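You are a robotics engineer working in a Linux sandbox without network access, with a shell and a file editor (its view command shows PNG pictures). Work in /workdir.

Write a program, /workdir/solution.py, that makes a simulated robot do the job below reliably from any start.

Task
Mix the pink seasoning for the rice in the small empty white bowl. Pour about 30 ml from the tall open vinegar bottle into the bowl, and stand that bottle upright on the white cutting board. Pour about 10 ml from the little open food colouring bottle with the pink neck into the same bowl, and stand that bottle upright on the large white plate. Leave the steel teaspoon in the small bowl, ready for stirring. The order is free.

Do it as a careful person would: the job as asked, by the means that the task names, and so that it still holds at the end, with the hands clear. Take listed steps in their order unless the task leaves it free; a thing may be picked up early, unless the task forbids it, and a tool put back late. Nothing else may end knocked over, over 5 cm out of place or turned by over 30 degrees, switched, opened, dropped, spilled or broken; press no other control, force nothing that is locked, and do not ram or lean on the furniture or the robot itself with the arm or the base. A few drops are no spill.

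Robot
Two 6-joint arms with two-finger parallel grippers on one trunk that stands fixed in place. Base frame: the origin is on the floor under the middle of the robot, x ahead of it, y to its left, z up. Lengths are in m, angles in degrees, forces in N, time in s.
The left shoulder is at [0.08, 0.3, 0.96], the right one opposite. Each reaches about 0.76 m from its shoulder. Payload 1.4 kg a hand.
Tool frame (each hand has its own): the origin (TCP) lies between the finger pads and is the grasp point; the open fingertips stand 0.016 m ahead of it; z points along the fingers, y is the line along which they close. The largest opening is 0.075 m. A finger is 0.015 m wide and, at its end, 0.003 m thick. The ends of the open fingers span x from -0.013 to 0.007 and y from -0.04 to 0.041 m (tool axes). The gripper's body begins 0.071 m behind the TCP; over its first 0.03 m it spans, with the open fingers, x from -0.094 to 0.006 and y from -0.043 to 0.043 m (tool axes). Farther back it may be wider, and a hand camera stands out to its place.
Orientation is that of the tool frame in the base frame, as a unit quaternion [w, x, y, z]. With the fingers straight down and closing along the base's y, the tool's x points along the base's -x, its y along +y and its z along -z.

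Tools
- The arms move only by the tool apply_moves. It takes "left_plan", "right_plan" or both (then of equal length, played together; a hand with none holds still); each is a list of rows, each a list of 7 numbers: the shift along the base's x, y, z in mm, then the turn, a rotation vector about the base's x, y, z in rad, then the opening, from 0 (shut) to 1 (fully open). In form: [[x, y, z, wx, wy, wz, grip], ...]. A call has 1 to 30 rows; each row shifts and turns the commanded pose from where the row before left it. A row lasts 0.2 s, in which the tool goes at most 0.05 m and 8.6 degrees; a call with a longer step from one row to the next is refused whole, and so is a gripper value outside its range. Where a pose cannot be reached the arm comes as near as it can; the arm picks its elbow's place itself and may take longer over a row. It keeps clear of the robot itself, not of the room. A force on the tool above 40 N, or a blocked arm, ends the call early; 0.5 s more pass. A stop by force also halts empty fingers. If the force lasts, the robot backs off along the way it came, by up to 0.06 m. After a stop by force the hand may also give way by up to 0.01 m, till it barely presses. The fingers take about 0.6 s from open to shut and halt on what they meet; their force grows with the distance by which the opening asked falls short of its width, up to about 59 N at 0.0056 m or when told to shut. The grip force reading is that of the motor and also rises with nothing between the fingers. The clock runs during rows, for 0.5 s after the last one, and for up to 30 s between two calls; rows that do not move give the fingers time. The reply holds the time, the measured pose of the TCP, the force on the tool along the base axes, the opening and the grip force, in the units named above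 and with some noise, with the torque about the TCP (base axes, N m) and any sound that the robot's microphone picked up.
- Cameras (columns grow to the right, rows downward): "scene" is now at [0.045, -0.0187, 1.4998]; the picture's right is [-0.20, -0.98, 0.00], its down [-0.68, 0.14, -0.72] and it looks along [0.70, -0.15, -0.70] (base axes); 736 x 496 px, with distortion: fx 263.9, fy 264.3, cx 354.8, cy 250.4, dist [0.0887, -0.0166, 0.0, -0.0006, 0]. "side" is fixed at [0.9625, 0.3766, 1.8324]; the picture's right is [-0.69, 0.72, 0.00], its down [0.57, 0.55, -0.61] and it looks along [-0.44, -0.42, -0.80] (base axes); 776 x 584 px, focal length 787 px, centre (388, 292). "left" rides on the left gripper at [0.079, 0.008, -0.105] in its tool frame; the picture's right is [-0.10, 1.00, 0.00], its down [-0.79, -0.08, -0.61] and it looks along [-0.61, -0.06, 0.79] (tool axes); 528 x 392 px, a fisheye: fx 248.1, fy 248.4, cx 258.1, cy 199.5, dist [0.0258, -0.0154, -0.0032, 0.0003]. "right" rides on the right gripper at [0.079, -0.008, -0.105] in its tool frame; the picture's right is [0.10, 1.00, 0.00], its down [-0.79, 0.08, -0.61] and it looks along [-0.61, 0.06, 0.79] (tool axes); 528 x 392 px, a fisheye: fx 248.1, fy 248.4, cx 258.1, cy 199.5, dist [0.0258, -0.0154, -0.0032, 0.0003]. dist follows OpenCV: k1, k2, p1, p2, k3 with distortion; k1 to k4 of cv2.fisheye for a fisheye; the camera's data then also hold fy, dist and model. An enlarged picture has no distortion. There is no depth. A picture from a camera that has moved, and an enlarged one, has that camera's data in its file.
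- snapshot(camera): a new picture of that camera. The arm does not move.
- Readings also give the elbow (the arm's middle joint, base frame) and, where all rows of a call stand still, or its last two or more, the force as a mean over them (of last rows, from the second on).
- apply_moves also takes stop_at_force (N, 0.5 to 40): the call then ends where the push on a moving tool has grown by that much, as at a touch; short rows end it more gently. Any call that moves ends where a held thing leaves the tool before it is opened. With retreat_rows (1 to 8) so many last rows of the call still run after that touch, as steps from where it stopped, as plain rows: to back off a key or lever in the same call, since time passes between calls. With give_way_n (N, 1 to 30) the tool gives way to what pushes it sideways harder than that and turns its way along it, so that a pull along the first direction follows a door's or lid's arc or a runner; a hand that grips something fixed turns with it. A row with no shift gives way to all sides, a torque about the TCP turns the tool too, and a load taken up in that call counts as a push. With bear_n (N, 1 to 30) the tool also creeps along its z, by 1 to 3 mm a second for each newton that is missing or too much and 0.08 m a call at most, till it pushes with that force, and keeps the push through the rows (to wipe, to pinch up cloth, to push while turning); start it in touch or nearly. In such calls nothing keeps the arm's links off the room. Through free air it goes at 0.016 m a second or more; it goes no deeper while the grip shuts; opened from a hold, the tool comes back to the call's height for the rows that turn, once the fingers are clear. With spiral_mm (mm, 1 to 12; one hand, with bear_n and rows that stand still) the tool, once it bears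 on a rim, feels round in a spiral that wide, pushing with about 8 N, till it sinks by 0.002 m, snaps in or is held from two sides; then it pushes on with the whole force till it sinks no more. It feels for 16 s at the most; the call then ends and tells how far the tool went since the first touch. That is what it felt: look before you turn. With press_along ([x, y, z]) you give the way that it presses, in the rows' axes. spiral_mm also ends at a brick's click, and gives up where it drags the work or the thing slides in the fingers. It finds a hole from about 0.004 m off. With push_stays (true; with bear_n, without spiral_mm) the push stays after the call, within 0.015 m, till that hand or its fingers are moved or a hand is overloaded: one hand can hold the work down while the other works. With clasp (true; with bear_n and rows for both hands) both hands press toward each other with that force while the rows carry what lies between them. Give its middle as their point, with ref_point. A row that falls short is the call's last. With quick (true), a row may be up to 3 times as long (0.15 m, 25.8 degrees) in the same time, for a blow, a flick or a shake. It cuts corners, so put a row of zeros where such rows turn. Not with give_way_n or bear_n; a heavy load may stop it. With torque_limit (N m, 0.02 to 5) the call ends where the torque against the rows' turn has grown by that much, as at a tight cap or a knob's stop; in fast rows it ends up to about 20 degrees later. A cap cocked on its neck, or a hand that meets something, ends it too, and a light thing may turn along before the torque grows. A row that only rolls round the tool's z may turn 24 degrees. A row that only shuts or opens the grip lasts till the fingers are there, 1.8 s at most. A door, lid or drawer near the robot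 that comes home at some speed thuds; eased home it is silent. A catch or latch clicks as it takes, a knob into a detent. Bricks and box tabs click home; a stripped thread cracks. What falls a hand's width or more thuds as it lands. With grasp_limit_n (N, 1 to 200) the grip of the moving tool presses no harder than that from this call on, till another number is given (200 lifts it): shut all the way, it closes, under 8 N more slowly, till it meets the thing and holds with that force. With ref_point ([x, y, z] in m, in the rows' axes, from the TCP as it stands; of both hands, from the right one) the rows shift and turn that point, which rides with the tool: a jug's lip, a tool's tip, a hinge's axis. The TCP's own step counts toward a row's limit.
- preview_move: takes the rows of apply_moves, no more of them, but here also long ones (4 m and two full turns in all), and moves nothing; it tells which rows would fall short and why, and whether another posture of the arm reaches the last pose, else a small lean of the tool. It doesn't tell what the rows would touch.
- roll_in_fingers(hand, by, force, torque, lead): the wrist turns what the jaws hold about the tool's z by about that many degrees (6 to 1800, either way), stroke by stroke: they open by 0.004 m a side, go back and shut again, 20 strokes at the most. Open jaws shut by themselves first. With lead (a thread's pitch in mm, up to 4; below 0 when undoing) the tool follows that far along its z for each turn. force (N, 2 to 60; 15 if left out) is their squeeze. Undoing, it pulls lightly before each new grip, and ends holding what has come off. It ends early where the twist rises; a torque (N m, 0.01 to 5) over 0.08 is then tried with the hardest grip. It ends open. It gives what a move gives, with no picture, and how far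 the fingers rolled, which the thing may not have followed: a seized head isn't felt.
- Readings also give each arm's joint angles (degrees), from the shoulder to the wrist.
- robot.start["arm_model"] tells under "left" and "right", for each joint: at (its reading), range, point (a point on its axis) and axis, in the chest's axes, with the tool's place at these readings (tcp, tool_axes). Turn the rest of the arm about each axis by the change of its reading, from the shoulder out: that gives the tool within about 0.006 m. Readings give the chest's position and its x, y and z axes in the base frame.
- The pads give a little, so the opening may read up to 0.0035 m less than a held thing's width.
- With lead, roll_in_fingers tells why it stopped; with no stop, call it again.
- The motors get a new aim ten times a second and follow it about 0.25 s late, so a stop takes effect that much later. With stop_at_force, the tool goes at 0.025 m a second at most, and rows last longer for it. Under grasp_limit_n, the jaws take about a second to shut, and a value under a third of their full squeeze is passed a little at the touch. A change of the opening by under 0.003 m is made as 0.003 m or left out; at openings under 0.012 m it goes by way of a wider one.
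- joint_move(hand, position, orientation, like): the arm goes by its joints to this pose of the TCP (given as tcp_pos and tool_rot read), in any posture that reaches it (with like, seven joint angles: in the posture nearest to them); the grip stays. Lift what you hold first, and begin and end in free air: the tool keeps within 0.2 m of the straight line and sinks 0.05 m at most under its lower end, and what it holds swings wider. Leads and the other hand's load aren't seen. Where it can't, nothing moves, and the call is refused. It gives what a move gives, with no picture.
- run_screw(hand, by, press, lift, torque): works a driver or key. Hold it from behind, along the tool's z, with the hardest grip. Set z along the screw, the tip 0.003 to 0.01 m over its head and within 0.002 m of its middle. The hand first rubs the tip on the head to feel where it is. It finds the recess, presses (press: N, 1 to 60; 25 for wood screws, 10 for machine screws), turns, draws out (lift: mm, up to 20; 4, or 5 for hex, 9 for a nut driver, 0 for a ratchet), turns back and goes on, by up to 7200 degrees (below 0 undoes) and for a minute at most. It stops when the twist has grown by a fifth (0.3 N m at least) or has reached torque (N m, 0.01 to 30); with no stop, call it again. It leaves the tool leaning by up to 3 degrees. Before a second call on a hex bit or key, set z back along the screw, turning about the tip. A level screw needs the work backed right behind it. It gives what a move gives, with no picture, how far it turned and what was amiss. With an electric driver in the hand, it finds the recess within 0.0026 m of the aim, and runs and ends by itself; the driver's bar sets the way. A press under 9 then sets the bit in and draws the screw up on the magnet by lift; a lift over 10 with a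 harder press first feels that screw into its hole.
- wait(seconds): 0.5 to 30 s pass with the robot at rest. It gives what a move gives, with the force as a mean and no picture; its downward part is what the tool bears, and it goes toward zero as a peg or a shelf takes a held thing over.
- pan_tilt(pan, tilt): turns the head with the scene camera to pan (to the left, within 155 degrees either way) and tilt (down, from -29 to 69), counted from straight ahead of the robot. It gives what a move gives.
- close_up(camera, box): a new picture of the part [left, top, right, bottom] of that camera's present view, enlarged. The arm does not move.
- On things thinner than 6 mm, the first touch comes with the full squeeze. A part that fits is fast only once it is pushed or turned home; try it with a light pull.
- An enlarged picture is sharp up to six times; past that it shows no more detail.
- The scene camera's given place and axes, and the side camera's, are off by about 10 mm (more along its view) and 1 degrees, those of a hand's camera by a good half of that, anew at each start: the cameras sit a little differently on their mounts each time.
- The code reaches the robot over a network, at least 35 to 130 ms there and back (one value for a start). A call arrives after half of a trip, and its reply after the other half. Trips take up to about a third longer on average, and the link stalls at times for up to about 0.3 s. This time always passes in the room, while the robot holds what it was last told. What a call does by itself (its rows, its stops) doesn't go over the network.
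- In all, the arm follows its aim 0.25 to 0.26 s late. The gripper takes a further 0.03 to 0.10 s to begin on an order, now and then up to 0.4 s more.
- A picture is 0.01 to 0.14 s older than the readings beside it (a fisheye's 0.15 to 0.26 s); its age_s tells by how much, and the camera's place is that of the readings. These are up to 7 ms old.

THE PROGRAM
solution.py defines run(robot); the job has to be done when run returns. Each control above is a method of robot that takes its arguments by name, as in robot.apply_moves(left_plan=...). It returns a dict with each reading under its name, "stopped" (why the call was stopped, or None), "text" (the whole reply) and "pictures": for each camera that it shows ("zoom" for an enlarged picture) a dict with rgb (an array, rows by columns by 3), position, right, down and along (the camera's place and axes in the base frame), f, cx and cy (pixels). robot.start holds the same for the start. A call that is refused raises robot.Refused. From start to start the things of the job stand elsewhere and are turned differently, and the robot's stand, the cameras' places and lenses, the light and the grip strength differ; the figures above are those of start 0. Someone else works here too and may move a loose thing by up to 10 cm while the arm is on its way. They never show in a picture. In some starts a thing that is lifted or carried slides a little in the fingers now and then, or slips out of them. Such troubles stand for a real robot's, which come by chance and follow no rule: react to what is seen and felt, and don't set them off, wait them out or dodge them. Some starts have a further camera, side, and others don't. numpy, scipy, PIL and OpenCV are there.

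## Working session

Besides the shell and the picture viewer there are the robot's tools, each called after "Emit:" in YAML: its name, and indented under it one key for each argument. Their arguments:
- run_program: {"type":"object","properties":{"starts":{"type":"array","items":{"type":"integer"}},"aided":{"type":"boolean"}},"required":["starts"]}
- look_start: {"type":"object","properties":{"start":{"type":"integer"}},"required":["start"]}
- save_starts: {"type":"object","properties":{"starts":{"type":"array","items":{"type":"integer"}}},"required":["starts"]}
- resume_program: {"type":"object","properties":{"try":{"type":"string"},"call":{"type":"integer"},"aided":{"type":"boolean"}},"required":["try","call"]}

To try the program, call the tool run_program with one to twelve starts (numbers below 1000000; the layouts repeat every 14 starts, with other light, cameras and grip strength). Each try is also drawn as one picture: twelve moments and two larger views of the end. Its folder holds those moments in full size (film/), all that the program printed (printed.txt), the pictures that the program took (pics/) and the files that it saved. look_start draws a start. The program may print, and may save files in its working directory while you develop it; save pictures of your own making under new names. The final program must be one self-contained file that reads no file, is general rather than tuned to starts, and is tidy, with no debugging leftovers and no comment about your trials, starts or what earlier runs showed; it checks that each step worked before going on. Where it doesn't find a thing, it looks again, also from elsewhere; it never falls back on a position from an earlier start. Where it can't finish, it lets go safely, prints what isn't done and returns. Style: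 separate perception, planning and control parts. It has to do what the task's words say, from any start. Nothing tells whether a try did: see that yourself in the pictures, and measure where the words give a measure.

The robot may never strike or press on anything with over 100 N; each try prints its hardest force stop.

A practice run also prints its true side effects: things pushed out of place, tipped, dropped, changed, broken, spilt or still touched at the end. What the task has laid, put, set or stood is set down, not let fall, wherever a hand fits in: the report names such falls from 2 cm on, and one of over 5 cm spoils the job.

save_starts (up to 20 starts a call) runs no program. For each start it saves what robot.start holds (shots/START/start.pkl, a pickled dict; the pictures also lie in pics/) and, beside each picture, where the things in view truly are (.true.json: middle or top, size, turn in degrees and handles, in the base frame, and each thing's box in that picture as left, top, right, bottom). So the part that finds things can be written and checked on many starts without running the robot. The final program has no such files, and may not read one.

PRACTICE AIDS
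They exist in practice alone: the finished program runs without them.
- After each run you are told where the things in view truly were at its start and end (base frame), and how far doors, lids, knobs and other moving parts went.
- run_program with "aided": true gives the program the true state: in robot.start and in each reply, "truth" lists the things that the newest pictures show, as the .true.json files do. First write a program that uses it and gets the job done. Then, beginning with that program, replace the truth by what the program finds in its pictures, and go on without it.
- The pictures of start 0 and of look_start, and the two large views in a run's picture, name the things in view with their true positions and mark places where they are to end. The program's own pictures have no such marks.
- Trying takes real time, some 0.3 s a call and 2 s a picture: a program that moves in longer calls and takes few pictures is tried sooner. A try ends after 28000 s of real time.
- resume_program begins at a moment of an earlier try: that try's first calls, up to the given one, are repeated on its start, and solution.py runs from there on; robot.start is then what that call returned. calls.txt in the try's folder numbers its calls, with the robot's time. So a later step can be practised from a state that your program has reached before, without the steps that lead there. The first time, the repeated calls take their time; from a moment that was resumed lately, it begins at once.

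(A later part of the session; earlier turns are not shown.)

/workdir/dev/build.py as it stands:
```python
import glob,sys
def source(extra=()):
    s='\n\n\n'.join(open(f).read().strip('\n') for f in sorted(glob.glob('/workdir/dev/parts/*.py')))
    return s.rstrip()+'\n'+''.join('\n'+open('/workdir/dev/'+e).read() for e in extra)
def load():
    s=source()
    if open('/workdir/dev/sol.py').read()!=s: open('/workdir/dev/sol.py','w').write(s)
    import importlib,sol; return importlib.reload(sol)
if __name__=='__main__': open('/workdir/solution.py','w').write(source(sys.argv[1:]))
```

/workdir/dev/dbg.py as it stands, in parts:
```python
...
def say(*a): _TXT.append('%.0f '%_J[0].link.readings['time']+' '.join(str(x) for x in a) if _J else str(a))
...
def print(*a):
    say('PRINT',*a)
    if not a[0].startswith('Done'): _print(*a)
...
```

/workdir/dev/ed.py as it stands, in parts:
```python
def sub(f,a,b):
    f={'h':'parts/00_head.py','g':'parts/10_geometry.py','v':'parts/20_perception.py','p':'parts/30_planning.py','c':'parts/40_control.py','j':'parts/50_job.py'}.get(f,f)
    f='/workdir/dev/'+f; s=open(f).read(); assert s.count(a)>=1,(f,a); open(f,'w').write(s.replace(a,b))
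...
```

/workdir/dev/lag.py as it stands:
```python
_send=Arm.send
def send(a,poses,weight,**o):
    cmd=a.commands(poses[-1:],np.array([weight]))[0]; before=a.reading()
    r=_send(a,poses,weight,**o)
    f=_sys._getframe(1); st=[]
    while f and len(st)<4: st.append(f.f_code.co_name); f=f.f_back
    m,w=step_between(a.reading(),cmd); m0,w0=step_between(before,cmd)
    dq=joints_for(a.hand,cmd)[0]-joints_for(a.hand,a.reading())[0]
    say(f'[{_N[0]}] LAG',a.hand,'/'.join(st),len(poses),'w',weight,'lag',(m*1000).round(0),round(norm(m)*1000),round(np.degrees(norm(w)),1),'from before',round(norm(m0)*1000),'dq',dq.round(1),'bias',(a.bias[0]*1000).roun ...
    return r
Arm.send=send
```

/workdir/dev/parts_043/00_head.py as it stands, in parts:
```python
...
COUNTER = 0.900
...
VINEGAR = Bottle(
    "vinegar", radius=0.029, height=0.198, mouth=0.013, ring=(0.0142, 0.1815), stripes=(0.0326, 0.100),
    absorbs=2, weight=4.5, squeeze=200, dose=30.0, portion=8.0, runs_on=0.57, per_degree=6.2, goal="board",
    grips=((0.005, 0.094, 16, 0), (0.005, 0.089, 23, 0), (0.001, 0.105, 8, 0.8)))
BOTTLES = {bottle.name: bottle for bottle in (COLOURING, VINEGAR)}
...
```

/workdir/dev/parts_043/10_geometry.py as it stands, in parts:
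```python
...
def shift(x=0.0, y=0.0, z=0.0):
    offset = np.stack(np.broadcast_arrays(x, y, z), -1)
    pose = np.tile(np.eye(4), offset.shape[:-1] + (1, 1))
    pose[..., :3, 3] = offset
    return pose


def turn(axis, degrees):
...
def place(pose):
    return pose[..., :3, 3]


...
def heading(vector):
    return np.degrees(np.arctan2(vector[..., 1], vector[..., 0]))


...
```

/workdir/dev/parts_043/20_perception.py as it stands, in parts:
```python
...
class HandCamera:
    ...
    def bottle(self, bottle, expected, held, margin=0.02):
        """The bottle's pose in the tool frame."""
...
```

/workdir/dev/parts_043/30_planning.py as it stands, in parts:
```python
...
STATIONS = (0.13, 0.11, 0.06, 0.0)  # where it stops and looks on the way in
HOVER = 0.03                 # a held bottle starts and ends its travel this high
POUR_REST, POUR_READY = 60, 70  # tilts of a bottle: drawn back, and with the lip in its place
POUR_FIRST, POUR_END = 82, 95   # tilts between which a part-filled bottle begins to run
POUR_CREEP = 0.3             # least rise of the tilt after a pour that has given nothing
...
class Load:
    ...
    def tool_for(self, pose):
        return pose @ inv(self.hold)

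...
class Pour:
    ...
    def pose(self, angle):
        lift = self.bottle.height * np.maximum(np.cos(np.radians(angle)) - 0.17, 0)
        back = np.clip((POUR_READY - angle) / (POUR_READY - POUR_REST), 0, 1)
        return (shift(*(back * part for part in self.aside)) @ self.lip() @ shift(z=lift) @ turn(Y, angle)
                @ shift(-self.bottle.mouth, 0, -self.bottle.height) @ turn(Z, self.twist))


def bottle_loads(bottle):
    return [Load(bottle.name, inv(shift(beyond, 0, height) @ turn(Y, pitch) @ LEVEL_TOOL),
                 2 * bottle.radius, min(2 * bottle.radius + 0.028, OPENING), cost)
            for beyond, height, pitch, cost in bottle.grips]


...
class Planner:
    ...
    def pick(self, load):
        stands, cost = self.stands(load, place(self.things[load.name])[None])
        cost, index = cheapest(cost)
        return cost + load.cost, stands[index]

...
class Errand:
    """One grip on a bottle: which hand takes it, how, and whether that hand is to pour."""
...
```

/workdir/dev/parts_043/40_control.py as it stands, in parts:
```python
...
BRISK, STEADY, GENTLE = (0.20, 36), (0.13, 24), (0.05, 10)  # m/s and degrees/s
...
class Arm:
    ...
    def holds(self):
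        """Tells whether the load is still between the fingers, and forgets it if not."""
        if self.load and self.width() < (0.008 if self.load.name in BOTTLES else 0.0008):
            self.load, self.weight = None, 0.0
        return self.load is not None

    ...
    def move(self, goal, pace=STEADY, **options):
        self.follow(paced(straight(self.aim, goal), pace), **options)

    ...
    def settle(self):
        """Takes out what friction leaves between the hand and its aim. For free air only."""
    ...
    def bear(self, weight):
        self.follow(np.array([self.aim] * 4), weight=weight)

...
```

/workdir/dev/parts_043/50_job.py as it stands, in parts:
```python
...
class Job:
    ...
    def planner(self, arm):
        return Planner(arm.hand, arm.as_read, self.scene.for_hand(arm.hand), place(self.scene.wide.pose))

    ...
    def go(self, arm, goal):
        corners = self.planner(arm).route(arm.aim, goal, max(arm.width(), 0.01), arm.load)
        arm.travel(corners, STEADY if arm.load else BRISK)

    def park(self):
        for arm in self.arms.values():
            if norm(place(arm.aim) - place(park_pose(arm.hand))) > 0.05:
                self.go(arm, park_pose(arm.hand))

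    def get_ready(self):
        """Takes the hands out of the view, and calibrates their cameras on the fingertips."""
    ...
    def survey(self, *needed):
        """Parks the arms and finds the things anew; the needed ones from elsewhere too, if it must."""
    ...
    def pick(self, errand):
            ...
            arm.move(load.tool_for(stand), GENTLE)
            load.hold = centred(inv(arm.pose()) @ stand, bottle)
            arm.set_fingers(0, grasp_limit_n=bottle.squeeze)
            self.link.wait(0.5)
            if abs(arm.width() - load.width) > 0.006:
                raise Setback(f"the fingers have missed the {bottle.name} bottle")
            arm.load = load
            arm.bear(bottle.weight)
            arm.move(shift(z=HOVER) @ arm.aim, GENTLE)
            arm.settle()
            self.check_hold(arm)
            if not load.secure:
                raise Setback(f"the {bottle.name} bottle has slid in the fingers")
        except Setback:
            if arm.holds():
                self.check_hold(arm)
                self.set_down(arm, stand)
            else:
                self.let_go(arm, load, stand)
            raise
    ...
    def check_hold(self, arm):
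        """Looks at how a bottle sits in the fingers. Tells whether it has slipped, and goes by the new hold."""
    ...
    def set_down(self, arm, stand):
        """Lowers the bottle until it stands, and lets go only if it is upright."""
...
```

```bash
cd /workdir/dev; cp final_043.py ../solution.py; R=$(ls -d ../runs/*_start271 | tail -1); grep -E "GRIP|STOPPED|PRINT|RESUME|/pick.* w 4.5|agree" $R/dbg.txt | awk '/agree/{a=$0;next} /bear/{print a} {print}' | cut -c1-250
```

```text
359 GRIP [0.005 0.    0.094] 0.40981849913315826 -45.0
383 [37 p12] agree left [10. -3.  0.] rise -13 skew [0. 0. 0.] [-1.2  2.7  4.3]
390 [41] LAG left follow/bear/pick/g 4 w 4.5 lag [ 4. -5. 55.] 55 7.9 from before 59 dq [ 0.2 -2.2 -1.6 -4.  -0.4 -0.1] bias [ 2.  1. -9.] err [ 2. -0. -7.] F [2.2, -4.3, -3.5] 
392 [42] LAG left follow/move/pick/g 6 w 4.5 lag [ 3. -4. 68.] 68 9.0 from before 85 dq [ 0.1 -2.8 -2.5 -3.7 -0.2 -0.2] bias [ 2.  1. -9.] err [  2.   0. -20.] F [-2.6, 5.5, -7.5] 
393 STOPPED stopped in row 2 (left hand): the arm was blocked; the commanded pose is now the measured one
393 [43] LAG left follow/settle/pick/g 2 w 4.5 lag [  6.  -9. 100.] 101 15.1 from before 85 dq [ 0.  -4.1 -2.4 -8.6  0.1 -0.3] bias [0. 1. 8.] err [ -3.   7. -35.] F [3.4, -6.7, -1.8] stopped in row 2 (left hand): the arm was blocked; the commanded p
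395 [45] LAG left recover/follow/settle/pick 3 w 4.5 lag [-2.  2. 20.] 20 2.4 from before 69 dq [-0.1 -2.2  1.5 -1.8  0.  -0. ] bias [0. 0. 0.] err [ 6. -8. 34.] F [-2.4, 3.2, -5.9] 
395 RESUME aim-pose [-35.  -0.  -3.] [ 0.1 -5.5 -1.4] aimq [-59.  52.  48.  12.  14.  -4.] [58.8, 49.7, 0.0, 49.8, 4.7, 102.3, 7.3] w 0.0564 4.5 [ 0.445 -0.277  1.036]
405 PRINT Trying again the left arm has stopped in row 2 (left hand): the arm was blocked; the commanded pose is now the measured one
411 GRIP [0.005 0.    0.089] 1.538304398182645 -52.50000000000001
435 [68 p20] agree left [10. -4.  0.] rise -12 skew [0. 0. 0.] [-0.8  1.7  3.3]
441 [72] LAG left follow/bear/pick/g 4 w 4.5 lag [ 4. -5. 54.] 54 7.5 from before 56 dq [-0.  -2.4 -1.3 -3.7  0.4 -0.4] bias [1. 2. 2.] err [ 2. -0.  3.] F [-4.5, 5.9, -4.5] 
443 [73] LAG left follow/move/pick/g 6 w 4.5 lag [ 4. -5. 46.] 46 6.7 from before 83 dq [-0.  -0.9 -3.1 -2.7  0.3 -0.5] bias [1. 2. 2.] err [ 1.  2. 10.] F [-6.1, 9.1, -6.2] 
444 [74] LAG left follow/settle/pick/g 2 w 4.5 lag [ 4. -6. 47.] 48 7.1 from before 37 dq [-0.  -1.2 -2.6 -3.3  0.2 -0.5] bias [ 0.  0. -7.] err [ 0.  1. -1.] F [-5.6, 9.0, -6.8] 
460 GRIP [0.001 0.    0.105] 1.2842091441420407 -45.0
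487 [100 p28] agree left [10. -2.  0.] rise -13 skew [0. 0. 0.] [-0.6  1.5  1.8]
493 [104] LAG left follow/bear/pick/g 4 w 4.5 lag [ 1. -2. 59.] 59 8.4 from before 61 dq [-0.  -2.5 -1.1 -4.8  0.1  0.2] bias [1. 1. 3.] err [ 2. -0.  2.] F [-0.3, 1.8, -4.4] 
495 [105] LAG left follow/move/pick/g 7 w 4.5 lag [ 0.  0. 76.] 76 9.9 from before 89 dq [-0.  -3.5 -1.9 -4.5  0.2  0.1] bias [1. 1. 3.] err [  2.  -1. -15.] F [-0.8, 2.1, -9.2] 
496 STOPPED stopped in row 2 (left hand): the arm was blocked; the commanded pose is now the measured one
496 [106] LAG left follow/settle/pick/g 2 w 4.5 lag [  2.  -3. 102.] 102 14.9 from before 88 dq [-0.1 -4.3 -2.  -8.6  0.4  0.2] bias [-1.  2. 15.] err [ -2.   4. -29.] F [0.7, 0.3, -1.0] stopped in row 2 (left hand): the arm was blocked; the commande
498 [108] LAG left recover/follow/settle/pick 3 w 4.5 lag [-1.  2. 39.] 39 4.5 from before 72 dq [ 0.  -2.5 -0.4 -1.6  0.2 -0. ] bias [0. 0. 0.] err [ 4. -6. 18.] F [-5.7, 12.6, -8.1] 
498 RESUME aim-pose [-19.  -1.   3.] [ 0.2 -3.8 -1. ] aimq [-60.  47.  61.  -5.  15.  -2.] [59.9, 46.6, 0.0, 60.2, -8.8, 104.0, 3.6] w 0.0565 4.5 [ 0.439 -0.279  1.039]
507 PRINT Trying again the left arm has stopped in row 2 (left hand): the arm was blocked; the commanded pose is now the measured one
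514 GRIP [0.005 0.    0.094] 0.5192132531056927 -45.0
541 [133 p36] agree left [11. -3.  0.] rise -13 skew [0. 0. 0.] [-0.6  0.6  1.8]
546 [137] LAG left follow/bear/pick/g 4 w 4.5 lag [ 5. -6. 46.] 47 7.8 from before 50 dq [ 0.1 -1.8 -0.3 -5.6 -0.  -0.1] bias [  0.   1. -12.] err [ 0.  1. -3.] F [-7.1, 11.3, -6.6] 
548 [138] LAG left follow/move/pick/g 6 w 4.5 lag [ 4. -5. 51.] 51 7.7 from before 76 dq [ 0.  -1.9 -1.4 -4.3  0.1 -0.3] bias [  0.   1. -12.] err [ 0.  1. -8.] F [-0.7, -0.5, -5.7] 
549 [139] LAG left follow/settle/pick/g 2 w 4.5 lag [ 2. -4. 43.] 43 7.4 from before 58 dq [-0.1 -1.9  0.1 -5.5  0.4 -0.3] bias [-0.  1. -6.] err [1. 0. 7.] F [3.9, -6.0, -1.1] 
550 [140] LAG left follow/settle/pick/g 2 w 4.5 lag [ 2. -5. 46.] 46 7.7 from before 38 dq [-0.1 -2.  -0.2 -5.5  0.1 -0.4] bias [ -1.   0. -11.] err [ 1.  1. -2.] F [-1.8, 3.1, -4.1] 
568 GRIP [0.005 0.    0.089] 2.3950279851131433 -52.50000000000001
592 [165 p44] agree left [ 9. -4.  0.] rise -12 skew [0. 0. 0.] [ 0.3  2.2 -0.4]
598 [169] LAG left follow/bear/pick/g 4 w 4.5 lag [ 3. -7. 48.] 48 7.5 from before 51 dq [-0.1 -2.4 -0.  -5.1  0.3  0.2] bias [  1.   1. -12.] err [ 3. -0. -5.] F [4.8, -7.5, -0.3] 
600 [170] LAG left follow/move/pick/g 6 w 4.5 lag [ 4. -6. 36.] 36 6.2 from before 77 dq [-0.  -1.3 -0.4 -4.5  0.1  0.1] bias [  1.   1. -12.] err [1. 1. 6.] F [-8.2, 14.2, -7.9] 
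601 [171] LAG left follow/settle/pick/g 2 w 4.5 lag [ 3. -6. 35.] 36 6.2 from before 31 dq [-0.1 -2.1  1.1 -5.3  0.1 -0. ] bias [ -0.   0. -18.] err [ 1. -0.  1.] F [-6.4, 8.9, -5.7] 
620 GRIP [0.001 0.    0.105] 1.3261084581794007 -45.0
646 [199 p52] agree left [10. -2.  0.] rise -13 skew [0. 0. 0.] [-0.   1.4  1.8]
651 [203] LAG left follow/bear/pick/g 4 w 4.5 lag [ 3. -2. 44.] 45 7.2 from before 47 dq [ 0.2 -1.7 -0.4 -5.  -0.5 -0. ] bias [  1.   1. -12.] err [ 1. -1.  2.] F [-3.7, 5.6, -5.3] 
653 [204] LAG left follow/move/pick/g 7 w 4.5 lag [ 1. -1. 61.] 61 8.7 from before 75 dq [ 0.1 -2.9 -0.7 -5.1 -0.5  0. ] bias [  1.   1. -12.] err [  2.  -1. -14.] F [-0.7, 1.9, -5.9] 
654 STOPPED stopped in row 2 (left hand): the arm was blocked; the commanded pose is now the measured one
654 [205] LAG left follow/settle/pick/g 2 w 4.5 lag [ 2. -2. 88.] 88 12.9 from before 73 dq [ 0.1 -4.  -1.2 -7.7 -0.2 -0.1] bias [-1.  1. -0.] err [ -1.   2. -29.] F [-0.7, 0.2, -0.5] stopped in row 2 (left hand): the arm was blocked; the commanded p
657 [207] LAG left recover/follow/settle/pick 3 w 4.5 lag [-2.  2. 37.] 37 4.7 from before 73 dq [-0.  -2.5  0.3 -2.6 -0.   0.2] bias [0. 0. 0.] err [ 4. -5. 21.] F [-0.1, -1.2, -3.9] 
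657 RESUME aim-pose [-21.  -0.   2.] [-0.1 -3.6 -1.1] aimq [-59.  49.  58.  -5.  14.  -2.] [59.3, 48.8, 0.0, 56.2, -7.7, 104.1, 3.6] w 0.0563 4.5 [ 0.449 -0.282  1.042]
668 PRINT Trying again the left arm has stopped in row 2 (left hand): the arm was blocked; the commanded pose is now the measured one
```

```bash
cd /workdir/dev; cat ed.py; cat > ed_e.py <<'E'
from ed import *
sub('j',"""            arm.move(shift(z=HOVER) @ arm.aim, GENTLE)
            arm.settle()
            self.check_hold(arm)
""","""            arm.move(shift(z=HOVER + LIFT_LOST * bottle.weight) @ arm.aim, GENTLE)
            self.check_hold(arm)
""")
sub('p',"""HOVER = 0.03                 # a held bottle starts and ends its travel this high
""","""HOVER = 0.03                 # a held bottle starts and ends its travel this high
LIFT_LOST = 0.0035           # how much of a lift friction may take, for each N of the load
""")
sub('c',"np.array([self.aim] * 4), weight=weight","np.array([self.aim] * 7), weight=weight")
E
python3 ed_e.py; cat > far.py <<'E'
def _far(j):
    j.get_ready()
    for rep in range(4):
        for load in bottle_loads(VINEGAR)[::2]:
            j.survey(*BOTTLES)
            arm=j.arms['left']; cost,stand=j.planner(arm).pick(load)
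            say('GRIP',place(inv(load.hold)).round(3),cost,heading(stand[:3,0]))
            if not np.isfinite(cost): continue
            try:
                j.pick(Errand(cost,'left',load,stand,False))
                stand=arm.aim@load.hold; stand=shift(*place(stand)[:2],COUNTER)@turn(Z,heading(stand[:3,0]))
                c,pour=j.planner(arm).pour(VINEGAR,load)
                j.go(arm,load.tool_for(pour.pose(POUR_REST-20)))
                j.go(arm,load.tool_for(shift(z=HOVER)@stand)); arm.settle()
                j.set_down(arm,stand)
            except Setback as s:
                print(f'Trying again {s}')
                if arm.holds(): return
    j.park()
Job.run=_far
E
python3 build.py dbg.py lag.py far.py
```

```text
def sub(f,a,b):
    f={'h':'parts/00_head.py','g':'parts/10_geometry.py','v':'parts/20_perception.py','p':'parts/30_planning.py','c':'parts/40_control.py','j':'parts/50_job.py'}.get(f,f)
    f='/workdir/dev/'+f; s=open(f).read(); assert s.count(a)>=1,(f,a); open(f,'w').write(s.replace(a,b))
import re
def between(f,a,b,new):
    f={'h':'parts/00_head.py','g':'parts/10_geometry.py','v':'parts/20_perception.py','p':'parts/30_planning.py','c':'parts/40_control.py','j':'parts/50_job.py'}.get(f,f)
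    f='/workdir/dev/'+f; s=open(f).read(); i=s.index(a); j=s.index(b,i) if b else len(s); open(f,'w').write(s[:i]+new+s[j:])
```

Emit:
resume_program:
  try: "043_start271"
  call: 218

```text
start 271: the program ran to its end; ended at 885 s after 294 calls; force stops 0; side effects: none; picture: runs/050_start271/film.png
truly, at the start (base frame, m): rice vinegar bottle middle [0.44, -0.271, 0.999], turned 11.0 degrees; small rice bowl middle [0.537, -0.008, 0.93], turned -87.0 degrees; board top [0.765, 0.03, 0.911], turned -88.0 degrees; food colouring bottle middle [0.579, 0.129, 0.943], turned 61.0 degrees; serving plate top [0.52, 0.27, 0.906], turned -90.0 degrees; teaspoon middle [0.393, -0.082, 0.907], turned -143.0 degrees; vinegar cap middle [0.5, -0.35, 0.908], turned -90.0 degrees; serving plate middle [0.52, 0.27, 0.91], turned -90.0 degrees; colouring cap middle [0.6, 0.38, 0.908], turned -90.0 degrees; right unit drawer middle [0.577, -0.25, 0.78], slid to 0.0 (shut 0.0, open 0.475); right middle cupboard door middle [0.379, 0.226, 0.51], turned to 0.0 degrees (shut 0.0, open 108.0)
truly, at the end (base frame, m): rice vinegar bottle middle [0.453, -0.306, 0.999], turned 26.0 degrees; small rice bowl middle [0.537, -0.008, 0.93], turned -87.0 degrees; board top [0.765, 0.03, 0.911], turned -88.0 degrees; food colouring bottle middle [0.525, 0.265, 0.949], turned 68.0 degrees; serving plate top [0.52, 0.27, 0.906], turned -90.0 degrees; teaspoon middle [0.393, -0.082, 0.907], turned -143.0 degrees
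truly, parts that move: right unit drawer slides from 0 (shut) to 475 (open) mm: 0 at the start, 0 to 0 on the way, 0 at the end; right middle cupboard door turns from 0 (shut) to 108 (open) degrees: 0 at the start, 0 to 0 on the way, 0 at the end
Trying again the vinegar bottle has slid in the fingers
```

```bash
cd /workdir/dev; cp final_043.py ../solution.py; R=$(ls -d ../runs/*_start271 | tail -1); grep -E "GRIP|STOPPED|PRINT|RESUME|(/pick|/_far).* w 4.5" $R/dbg.txt | grep -v lower_to | cut -c1-200
```

```text
359 GRIP [0.005 0.    0.094] 0.41143498186709015 -45.0
391 [41] LAG left follow/bear/pick/g 7 w 4.5 lag [ 5. -4. 56.] 56 7.9 from before 59 dq [ 0.2 -2.2 -1.6 -4.  -0.1  0.1] bias [ 2.  1. -3.] err [ 1. -1. -3.] F [-3.3, 5.8, -8.0] 
393 [42] LAG left follow/move/pick/g 8 w 4.5 lag [ 2. -4. 58.] 58 8.3 from before 101 dq [ 0.  -2.1 -2.2 -4.1  0.   0. ] bias [ 2.  1. -3.] err [ 2.  1. -5.] F [-2.0, 3.8, -6.8] 
399 [44] LAG left follow/travel/go/_far 27 w 4.5 lag [13. -4. 29.] 32 6.5 from before 364 dq [ 0.2 -0.8 -0.9 -4.5 -0.2  1.2] bias [ 2.  1. -3.] err [-2.  1.  6.] F [-4.3, 2.2, -4.7] 
405 [45] LAG left follow/travel/go/_far 26 w 4.5 lag [ 7. -6. 42.] 43 7.5 from before 365 dq [ 0.2 -0.6 -1.9 -5.   0.3  0.1] bias [ 2.  1. -3.] err [-2.  2. 11.] F [-2.7, 3.2, -3.5] 
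406 [46] LAG left follow/settle/_far/run 2 w 4.5 lag [ 7. -6. 45.] 46 7.6 from before 36 dq [ 0.2 -0.7 -2.4 -4.5  0.3  0. ] bias [  4.  -1. -12.] err [ 0.  0. -1.] F [-4.2, 5.6, -5.4] 
423 GRIP [0.001 0.    0.105] 1.2746483437572236 -45.0
455 [75] LAG left follow/bear/pick/g 7 w 4.5 lag [ 3. -4. 46.] 46 7.2 from before 49 dq [ 0.1 -1.3 -1.6 -4.3 -0.1 -0.1] bias [ 3. -1. -9.] err [ 2. -1.  4.] F [0.8, -2.5, -4.8] 
457 [76] LAG left follow/move/pick/g 8 w 4.5 lag [ 1. -1. 69.] 69 9.4 from before 92 dq [ 0.  -2.8 -2.1 -4.5 -0.   0. ] bias [ 3. -1. -9.] err [  3.  -1. -20.] F [4.5, -8.0, -5.8] 
464 [78] LAG left follow/travel/go/_far 26 w 4.5 lag [13. -6. 38.] 41 7.8 from before 360 dq [-0.1 -0.8 -1.7 -4.9 -0.1  0.9] bias [ 3. -1. -9.] err [-2.  2. -5.] F [-4.7, 2.2, -5.7] 
470 [79] LAG left follow/travel/go/_far 26 w 4.5 lag [ 6. -6. 53.] 54 9.1 from before 358 dq [ 0.1 -0.6 -2.6 -5.8  0.2 -0.1] bias [ 3. -1. -9.] err [-1.  3. -4.] F [-7.3, 12.5, -5.5] 
470 [80] LAG left follow/settle/_far/run 2 w 4.5 lag [ 5. -5. 51.] 51 8.4 from before 58 dq [ 0.1 -0.6 -2.8 -5.   0.3 -0.1] bias [ 4. -3. -6.] err [ 0. -0.  3.] F [-4.1, 5.7, -5.2] 
477 [84] LAG left follow/move/set_down/_far 5 w 4.5 lag [ 6. -5. 51.] 52 7.8 from before 60 dq [ 0.2 -0.9 -2.9 -3.9 -0.  -0.2] bias [ 4. -3. -6.] err [ 1. -2.  1.] F [-2.1, 2.4, -5.2] 
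478 [85] LAG left follow/settle/set_down/_far 2 w 4.5 lag [ 6. -4. 52.] 52 7.8 from before 50 dq [ 0.2 -1.1 -2.7 -4.  -0.  -0.2] bias [ 3. -1. -6.] err [ 0. -1. -1.] F [-1.8, 4.0, -5.4] 
493 GRIP [0.005 0.    0.094] 0.5969362917866972 -52.50000000000001
528 [114] LAG left follow/bear/pick/g 7 w 4.5 lag [ 6. -5. 54.] 55 8.2 from before 58 dq [ 0.3 -1.9 -1.4 -4.9 -0.2 -0.2] bias [  2.   0. -11.] err [ 0. -1. -7.] F [6.2, -10.1, -2.7] 
530 [115] LAG left follow/move/pick/g 8 w 4.5 lag [ 2. -4. 66.] 66 8.9 from before 100 dq [-0.  -2.4 -2.6 -4.   0.1 -0.2] bias [  2.   0. -11.] err [  3.   0. -19.] F [-1.1, 2.3, -7.3] 
537 [117] LAG left follow/travel/go/_far 27 w 4.5 lag [14. -7. 31.] 34 6.9 from before 375 dq [-0.1 -0.8 -1.1 -4.7 -0.   1. ] bias [  2.   0. -11.] err [-1.  2. -4.] F [-6.5, 4.0, -7.0] 
543 [118] LAG left follow/travel/go/_far 27 w 4.5 lag [ 6. -9. 47.] 48 8.4 from before 380 dq [ 0.  -0.6 -1.9 -5.8 -0.  -0.3] bias [  2.   0. -11.] err [-0.  4. -0.] F [-3.8, 5.5, -4.5] 
544 [119] LAG left follow/settle/_far/run 2 w 4.5 lag [ 4. -9. 42.] 43 7.5 from before 49 dq [-0.  -0.5 -1.9 -5.  -0.3 -0.4] bias [  2.  -3. -11.] err [2. 0. 5.] F [-8.2, 13.0, -6.2] 
545 [120] LAG left follow/settle/_far/run 2 w 4.5 lag [ 3. -8. 43.] 44 7.3 from before 39 dq [-0.  -0.9 -1.6 -4.7 -0.2 -0. ] bias [  1.  -3. -15.] err [ 1. -2. -1.] F [-6.3, 11.1, -5.8] 
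561 GRIP [0.001 0.    0.105] 1.2811275834348732 -45.0
593 [147] LAG left follow/bear/pick/g 7 w 4.5 lag [ 3. -4. 49.] 50 7.8 from before 52 dq [ 0.1 -1.3 -1.6 -4.9 -0.3  0.1] bias [ 3. -1. -7.] err [ 2. -0.  3.] F [-3.1, 4.5, -3.8] 
595 [148] LAG left follow/move/pick/g 8 w 4.5 lag [ 1. -1. 66.] 66 9.1 from before 95 dq [ 0.  -2.5 -2.  -4.6 -0.2  0.2] bias [ 3. -1. -7.] err [  3.  -1. -13.] F [-1.9, 2.4, -6.5] 
602 [150] LAG left follow/travel/go/_far 27 w 4.5 lag [12. -7. 34.] 37 7.2 from before 367 dq [-0.  -0.6 -1.5 -4.7 -0.5  1.1] bias [ 3. -1. -7.] err [-1.  1.  1.] F [-2.6, 1.4, -2.6] 
608 [151] LAG left follow/travel/go/_far 27 w 4.5 lag [ 5. -6. 51.] 51 8.9 from before 368 dq [ 0.1 -0.6 -2.2 -6.1 -0.   0.1] bias [ 3. -1. -7.] err [-0.  3.  2.] F [-0.5, -0.7, -3.2] 
609 [152] LAG left follow/settle/_far/run 2 w 4.5 lag [ 4. -5. 45.] 46 8.3 from before 50 dq [ 0.1 -0.5 -1.6 -6.2  0.  -0.1] bias [ 3. -3. -8.] err [ 0. -0.  6.] F [-4.2, 6.7, -4.2] 
610 [153] LAG left follow/settle/_far/run 2 w 4.5 lag [ 4. -4. 40.] 40 7.4 from before 41 dq [ 0.  -0.6 -1.3 -5.4  0.3 -0.3] bias [  3.  -3. -13.] err [ 1. -1.  6.] F [1.6, -0.6, -0.9] 
626 GRIP [0.005 0.    0.094] 1.2658284709919068 -52.50000000000001
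660 [180] LAG left follow/bear/pick/g 7 w 4.5 lag [ 2. -5. 54.] 54 7.5 from before 58 dq [-0.1 -2.  -1.7 -3.8  0.2  0.2] bias [-1. -1. -7.] err [ 1. -2. -2.] F [8.6, -14.8, -2.6] 
662 [181] LAG left follow/move/pick/g 8 w 4.5 lag [ 1. -4. 47.] 48 7.1 from before 100 dq [-0.2 -1.1 -2.3 -3.8  0.3  0.2] bias [-1. -1. -7.] err [-0.  0.  5.] F [-4.8, 7.9, -6.7] 
669 [183] LAG left follow/travel/go/_far 27 w 4.5 lag [14. -5. 37.] 40 7.3 from before 381 dq [ 0.1 -1.  -1.8 -4.3  0.1  1.1] bias [-1. -1. -7.] err [-5. -1. -4.] F [-4.6, 2.4, -6.3] 
675 [184] LAG left follow/travel/go/_far 27 w 4.5 lag [ 3. -6. 46.] 46 7.8 from before 386 dq [-0.1 -1.4 -0.8 -5.6  0.2  0. ] bias [-1. -1. -7.] err [-1.  0.  6.] F [3.9, -8.7, -1.0] 
676 [185] LAG left follow/settle/_far/run 2 w 4.5 lag [ 5. -5. 45.] 45 7.3 from before 42 dq [ 0.1 -1.  -1.7 -4.5 -0.  -0.2] bias [  0.  -2. -12.] err [-1. -1.  2.] F [1.6, -2.1, -1.5] 
692 GRIP [0.001 0.    0.105] 1.409081427153604 -52.50000000000001
725 [212] LAG left follow/bear/pick/g 7 w 4.5 lag [ 3. -4. 52.] 52 7.9 from before 56 dq [ 0.1 -1.3 -2.1 -4.5 -0.3  0.2] bias [ 1. -2. -6.] err [ 0. -1.  2.] F [-1.7, 2.5, -3.7] 
727 [213] LAG left follow/move/pick/g 8 w 4.5 lag [ 0. -1. 66.] 67 9.1 from before 98 dq [-0.  -2.2 -2.5 -4.3 -0.1  0.1] bias [ 1. -2. -6.] err [  1.  -1. -12.] F [-1.4, 2.7, -6.6] 
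734 [215] LAG left follow/travel/go/_far 27 w 4.5 lag [11. -5. 30.] 32 6.2 from before 372 dq [-0.  -0.6 -2.  -3.2 -0.4  0.9] bias [ 1. -2. -6.] err [-2. -1.  1.] F [5.4, -2.2, -0.3] 
740 [216] LAG left follow/travel/go/_far 27 w 4.5 lag [ 3. -5. 55.] 55 9.4 from before 373 dq [-0.  -1.  -1.9 -6.5  0.2 -0.1] bias [ 1. -2. -6.] err [-1.  2. -0.] F [-9.0, 13.5, -6.6] 
741 [217] LAG left follow/settle/_far/run 2 w 4.5 lag [ 2. -4. 46.] 46 8.1 from before 56 dq [-0.1 -0.9 -1.1 -6.1  0.3 -0. ] bias [ 2. -3. -6.] err [ 1. -1. 10.] F [0.1, 0.5, -1.9] 
742 [218] LAG left follow/settle/_far/run 2 w 4.5 lag [ 2. -3. 43.] 43 7.3 from before 37 dq [-0.  -1.  -1.2 -5.2  0.1  0.1] bias [  2.  -2. -14.] err [ 1. -1.  4.] F [4.8, -7.5, -0.3] 
759 GRIP [0.005 0.    0.094] 1.7880292856485434 -52.50000000000001
794 [246] LAG left follow/bear/pick/g 7 w 4.5 lag [ 4. -4. 63.] 63 9.1 from before 67 dq [ 0.1 -2.6 -1.2 -5.3 -0.2  0.1] bias [ 2. -1. -6.] err [ 1. -2. -9.] F [-5.9, 7.9, -6.3] 
797 [247] LAG left follow/move/pick/g 8 w 4.5 lag [ 3. -4. 46.] 46 7.3 from before 108 dq [ 0.1 -0.6 -2.7 -4.1 -0.1  0.1] bias [ 2. -1. -6.] err [0. 0. 8.] F [-5.5, 9.8, -5.7] 
811 PRINT Trying again the vinegar bottle has slid in the fingers
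818 GRIP [0.001 0.    0.105] 1.5581327212405283 -52.50000000000001
851 [280] LAG left follow/bear/pick/g 7 w 4.5 lag [ 4. -4. 51.] 51 7.7 from before 54 dq [ 0.2 -1.1 -2.3 -4.4 -0.3  0.3] bias [ 3. -0. -9.] err [1. 0. 2.] F [0.1, -1.4, -4.7] 
853 [281] LAG left follow/move/pick/g 8 w 4.5 lag [ 3. -1. 57.] 57 8.1 from before 97 dq [ 0.2 -1.4 -2.7 -4.  -0.3  0.3] bias [ 3. -0. -9.] err [ 1. -0. -4.] F [-3.6, 5.7, -6.0] 
860 [283] LAG left follow/travel/go/_far 27 w 4.5 lag [14. -7. 37.] 40 7.9 from before 380 dq [-0.1 -0.7 -1.6 -5.2 -0.1  1.2] bias [ 3. -0. -9.] err [-3.  2. -4.] F [-7.1, 3.1, -6.7] 
866 [284] LAG left follow/travel/go/_far 27 w 4.5 lag [ 5. -5. 53.] 53 9.1 from before 382 dq [ 0.1 -0.7 -2.2 -6.2  0.1  0.1] bias [ 3. -0. -9.] err [-1.  3.  0.] F [-3.3, 3.1, -4.6] 
867 [285] LAG left follow/settle/_far/run 2 w 4.5 lag [ 4. -4. 49.] 50 8.4 from before 54 dq [ 0.  -0.5 -2.4 -5.5  0.5 -0.1] bias [ 4. -3. -9.] err [0. 0. 4.] F [-4.4, 6.5, -4.6] 
868 [286] LAG left follow/settle/_far/run 2 w 4.5 lag [ 4. -4. 48.] 49 8.0 from before 47 dq [-0.  -0.3 -2.8 -4.8  0.6 -0.3] bias [  3.  -3. -12.] err [0. 0. 2.] F [-8.0, 12.9, -6.4] 
```

```bash
cd /workdir/dev; grep -E "^(79[4-9]|80[0-9]|81[01]) " ../runs/050_start271/dbg.txt | cut -c1-170; python3 build.py; python3 tidy.py | head -3; diff final_043.py ../solution.py
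```

```text
794 [246] LAG left follow/bear/pick/g 7 w 4.5 lag [ 4. -4. 63.] 63 9.1 from before 67 dq [ 0.1 -2.6 -1.2 -5.3 -0.2  0.1] bias [ 2. -1. -6.] err [ 1. -2. -9.] F [-5.9, 7.9
797 [247] LAG left follow/move/pick/g 8 w 4.5 lag [ 3. -4. 46.] 46 7.3 from before 108 dq [ 0.1 -0.6 -2.7 -4.1 -0.1  0.1] bias [ 2. -1. -6.] err [0. 0. 8.] F [-5.5, 9.8, 
797 [248 p62] find_bottle vin True 0.54 [0. 0. 0.] [0.8 1.  0. ] None
797 [249 p63] find_bottle vin True 0.54 [ 0. -1.  1.] [0.9 0.5 0. ] None
797 [249 p63] check_hold False secure False [ 0.007 -0.     0.081] 17.4
797 [250 p64] find_bottle vin True 0.54 [0. 0. 1.] [ 0.7 -0.2  0. ] None
797 [251 p65] find_bottle vin True 0.50 [ 0. -1.  0.] [1.  0.7 0. ] None
797 [251 p65] check_hold False secure False [ 0.007 -0.     0.081] 17.4
802 [252] LAG left follow/move/lower_to_touch/g 10 w 4.5 lag [ 4. -3. 46.] 46 6.5 from before 21 dq [ 0.2 -1.9 -0.9 -3.7 -0.4  0.1] bias [ 2. -1. -6.] err [ 2. -4.  8.] F
803 [253] LAG left follow/lower_to_touch/g/set_down 2 w 4.5 lag [ 3. -4. 43.] 43 6.1 from before 42 dq [ 0.1 -1.7 -1.  -3.4 -0.4  0.1] bias [ 2. -1. -6.] err [ 3. -4. 11.
804 [254] LAG left follow/lower_to_touch/g/set_down 2 w 4.5 lag [ 3. -3. 38.] 39 5.5 from before 39 dq [ 0.2 -1.7 -0.5 -3.3 -0.5  0.1] bias [ 2. -1. -6.] err [ 3. -5. 15.
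804 [254 p65] lower_to_touch True [ 3. -5.  3.]
806 [255] LAG left follow/move/unload/set_down 7 w 0.0 lag [ 1.  2. -8.] 8 1.5 from before 11 dq [ 0.2  0.6 -0.6  1.5 -0.3  0.1] bias [ 2. -1. -6.] err [ 1. -3.  2.] F [4
806 [256 p66] find_bottle vin True 0.54 [0. 1. 1.] [0.8 1.1 0. ] None
806 [257 p67] find_bottle vin True 0.42 [ 0. -1.  0.] [0.9 1.  0. ] None
806 [257 p67] check_hold False secure False [ 0.007 -0.     0.081] 17.4
809 [258] LAG left follow/set_fingers/let_go/set_down 2 w 0.0 lag [ 2.  2. -8.] 8 1.5 from before 8 dq [ 0.3  0.7 -0.8  1.6 -0.4  0.1] bias [ 2. -1. -6.] err [ 0. -4.  2.
811 [259] LAG left follow/move/let_go/set_down 8 w 0.0 lag [-1.  1.  7.] 7 0.8 from before 127 dq [-0.  -0.8  0.3 -0.3  0.2  0. ] bias [ 2. -1. -6.] err [  3.  -3. -13.] 
811 PRINT Trying again the vinegar bottle has slid in the fingers
1901 lines; long: []
trailing [] triple blank []
unused []
883a884
> LIFT_LOST = 0.0035           # how much of a lift friction may take, for each N of the load
1476c1477
<         self.follow(np.array([self.aim] * 4), weight=weight)
---
>         self.follow(np.array([self.aim] * 7), weight=weight)
1672,1673c1673
<             arm.move(shift(z=HOVER) @ arm.aim, GENTLE)
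<             arm.settle()
---
>             arm.move(shift(z=HOVER + LIFT_LOST * bottle.weight) @ arm.aim, GENTLE)
```

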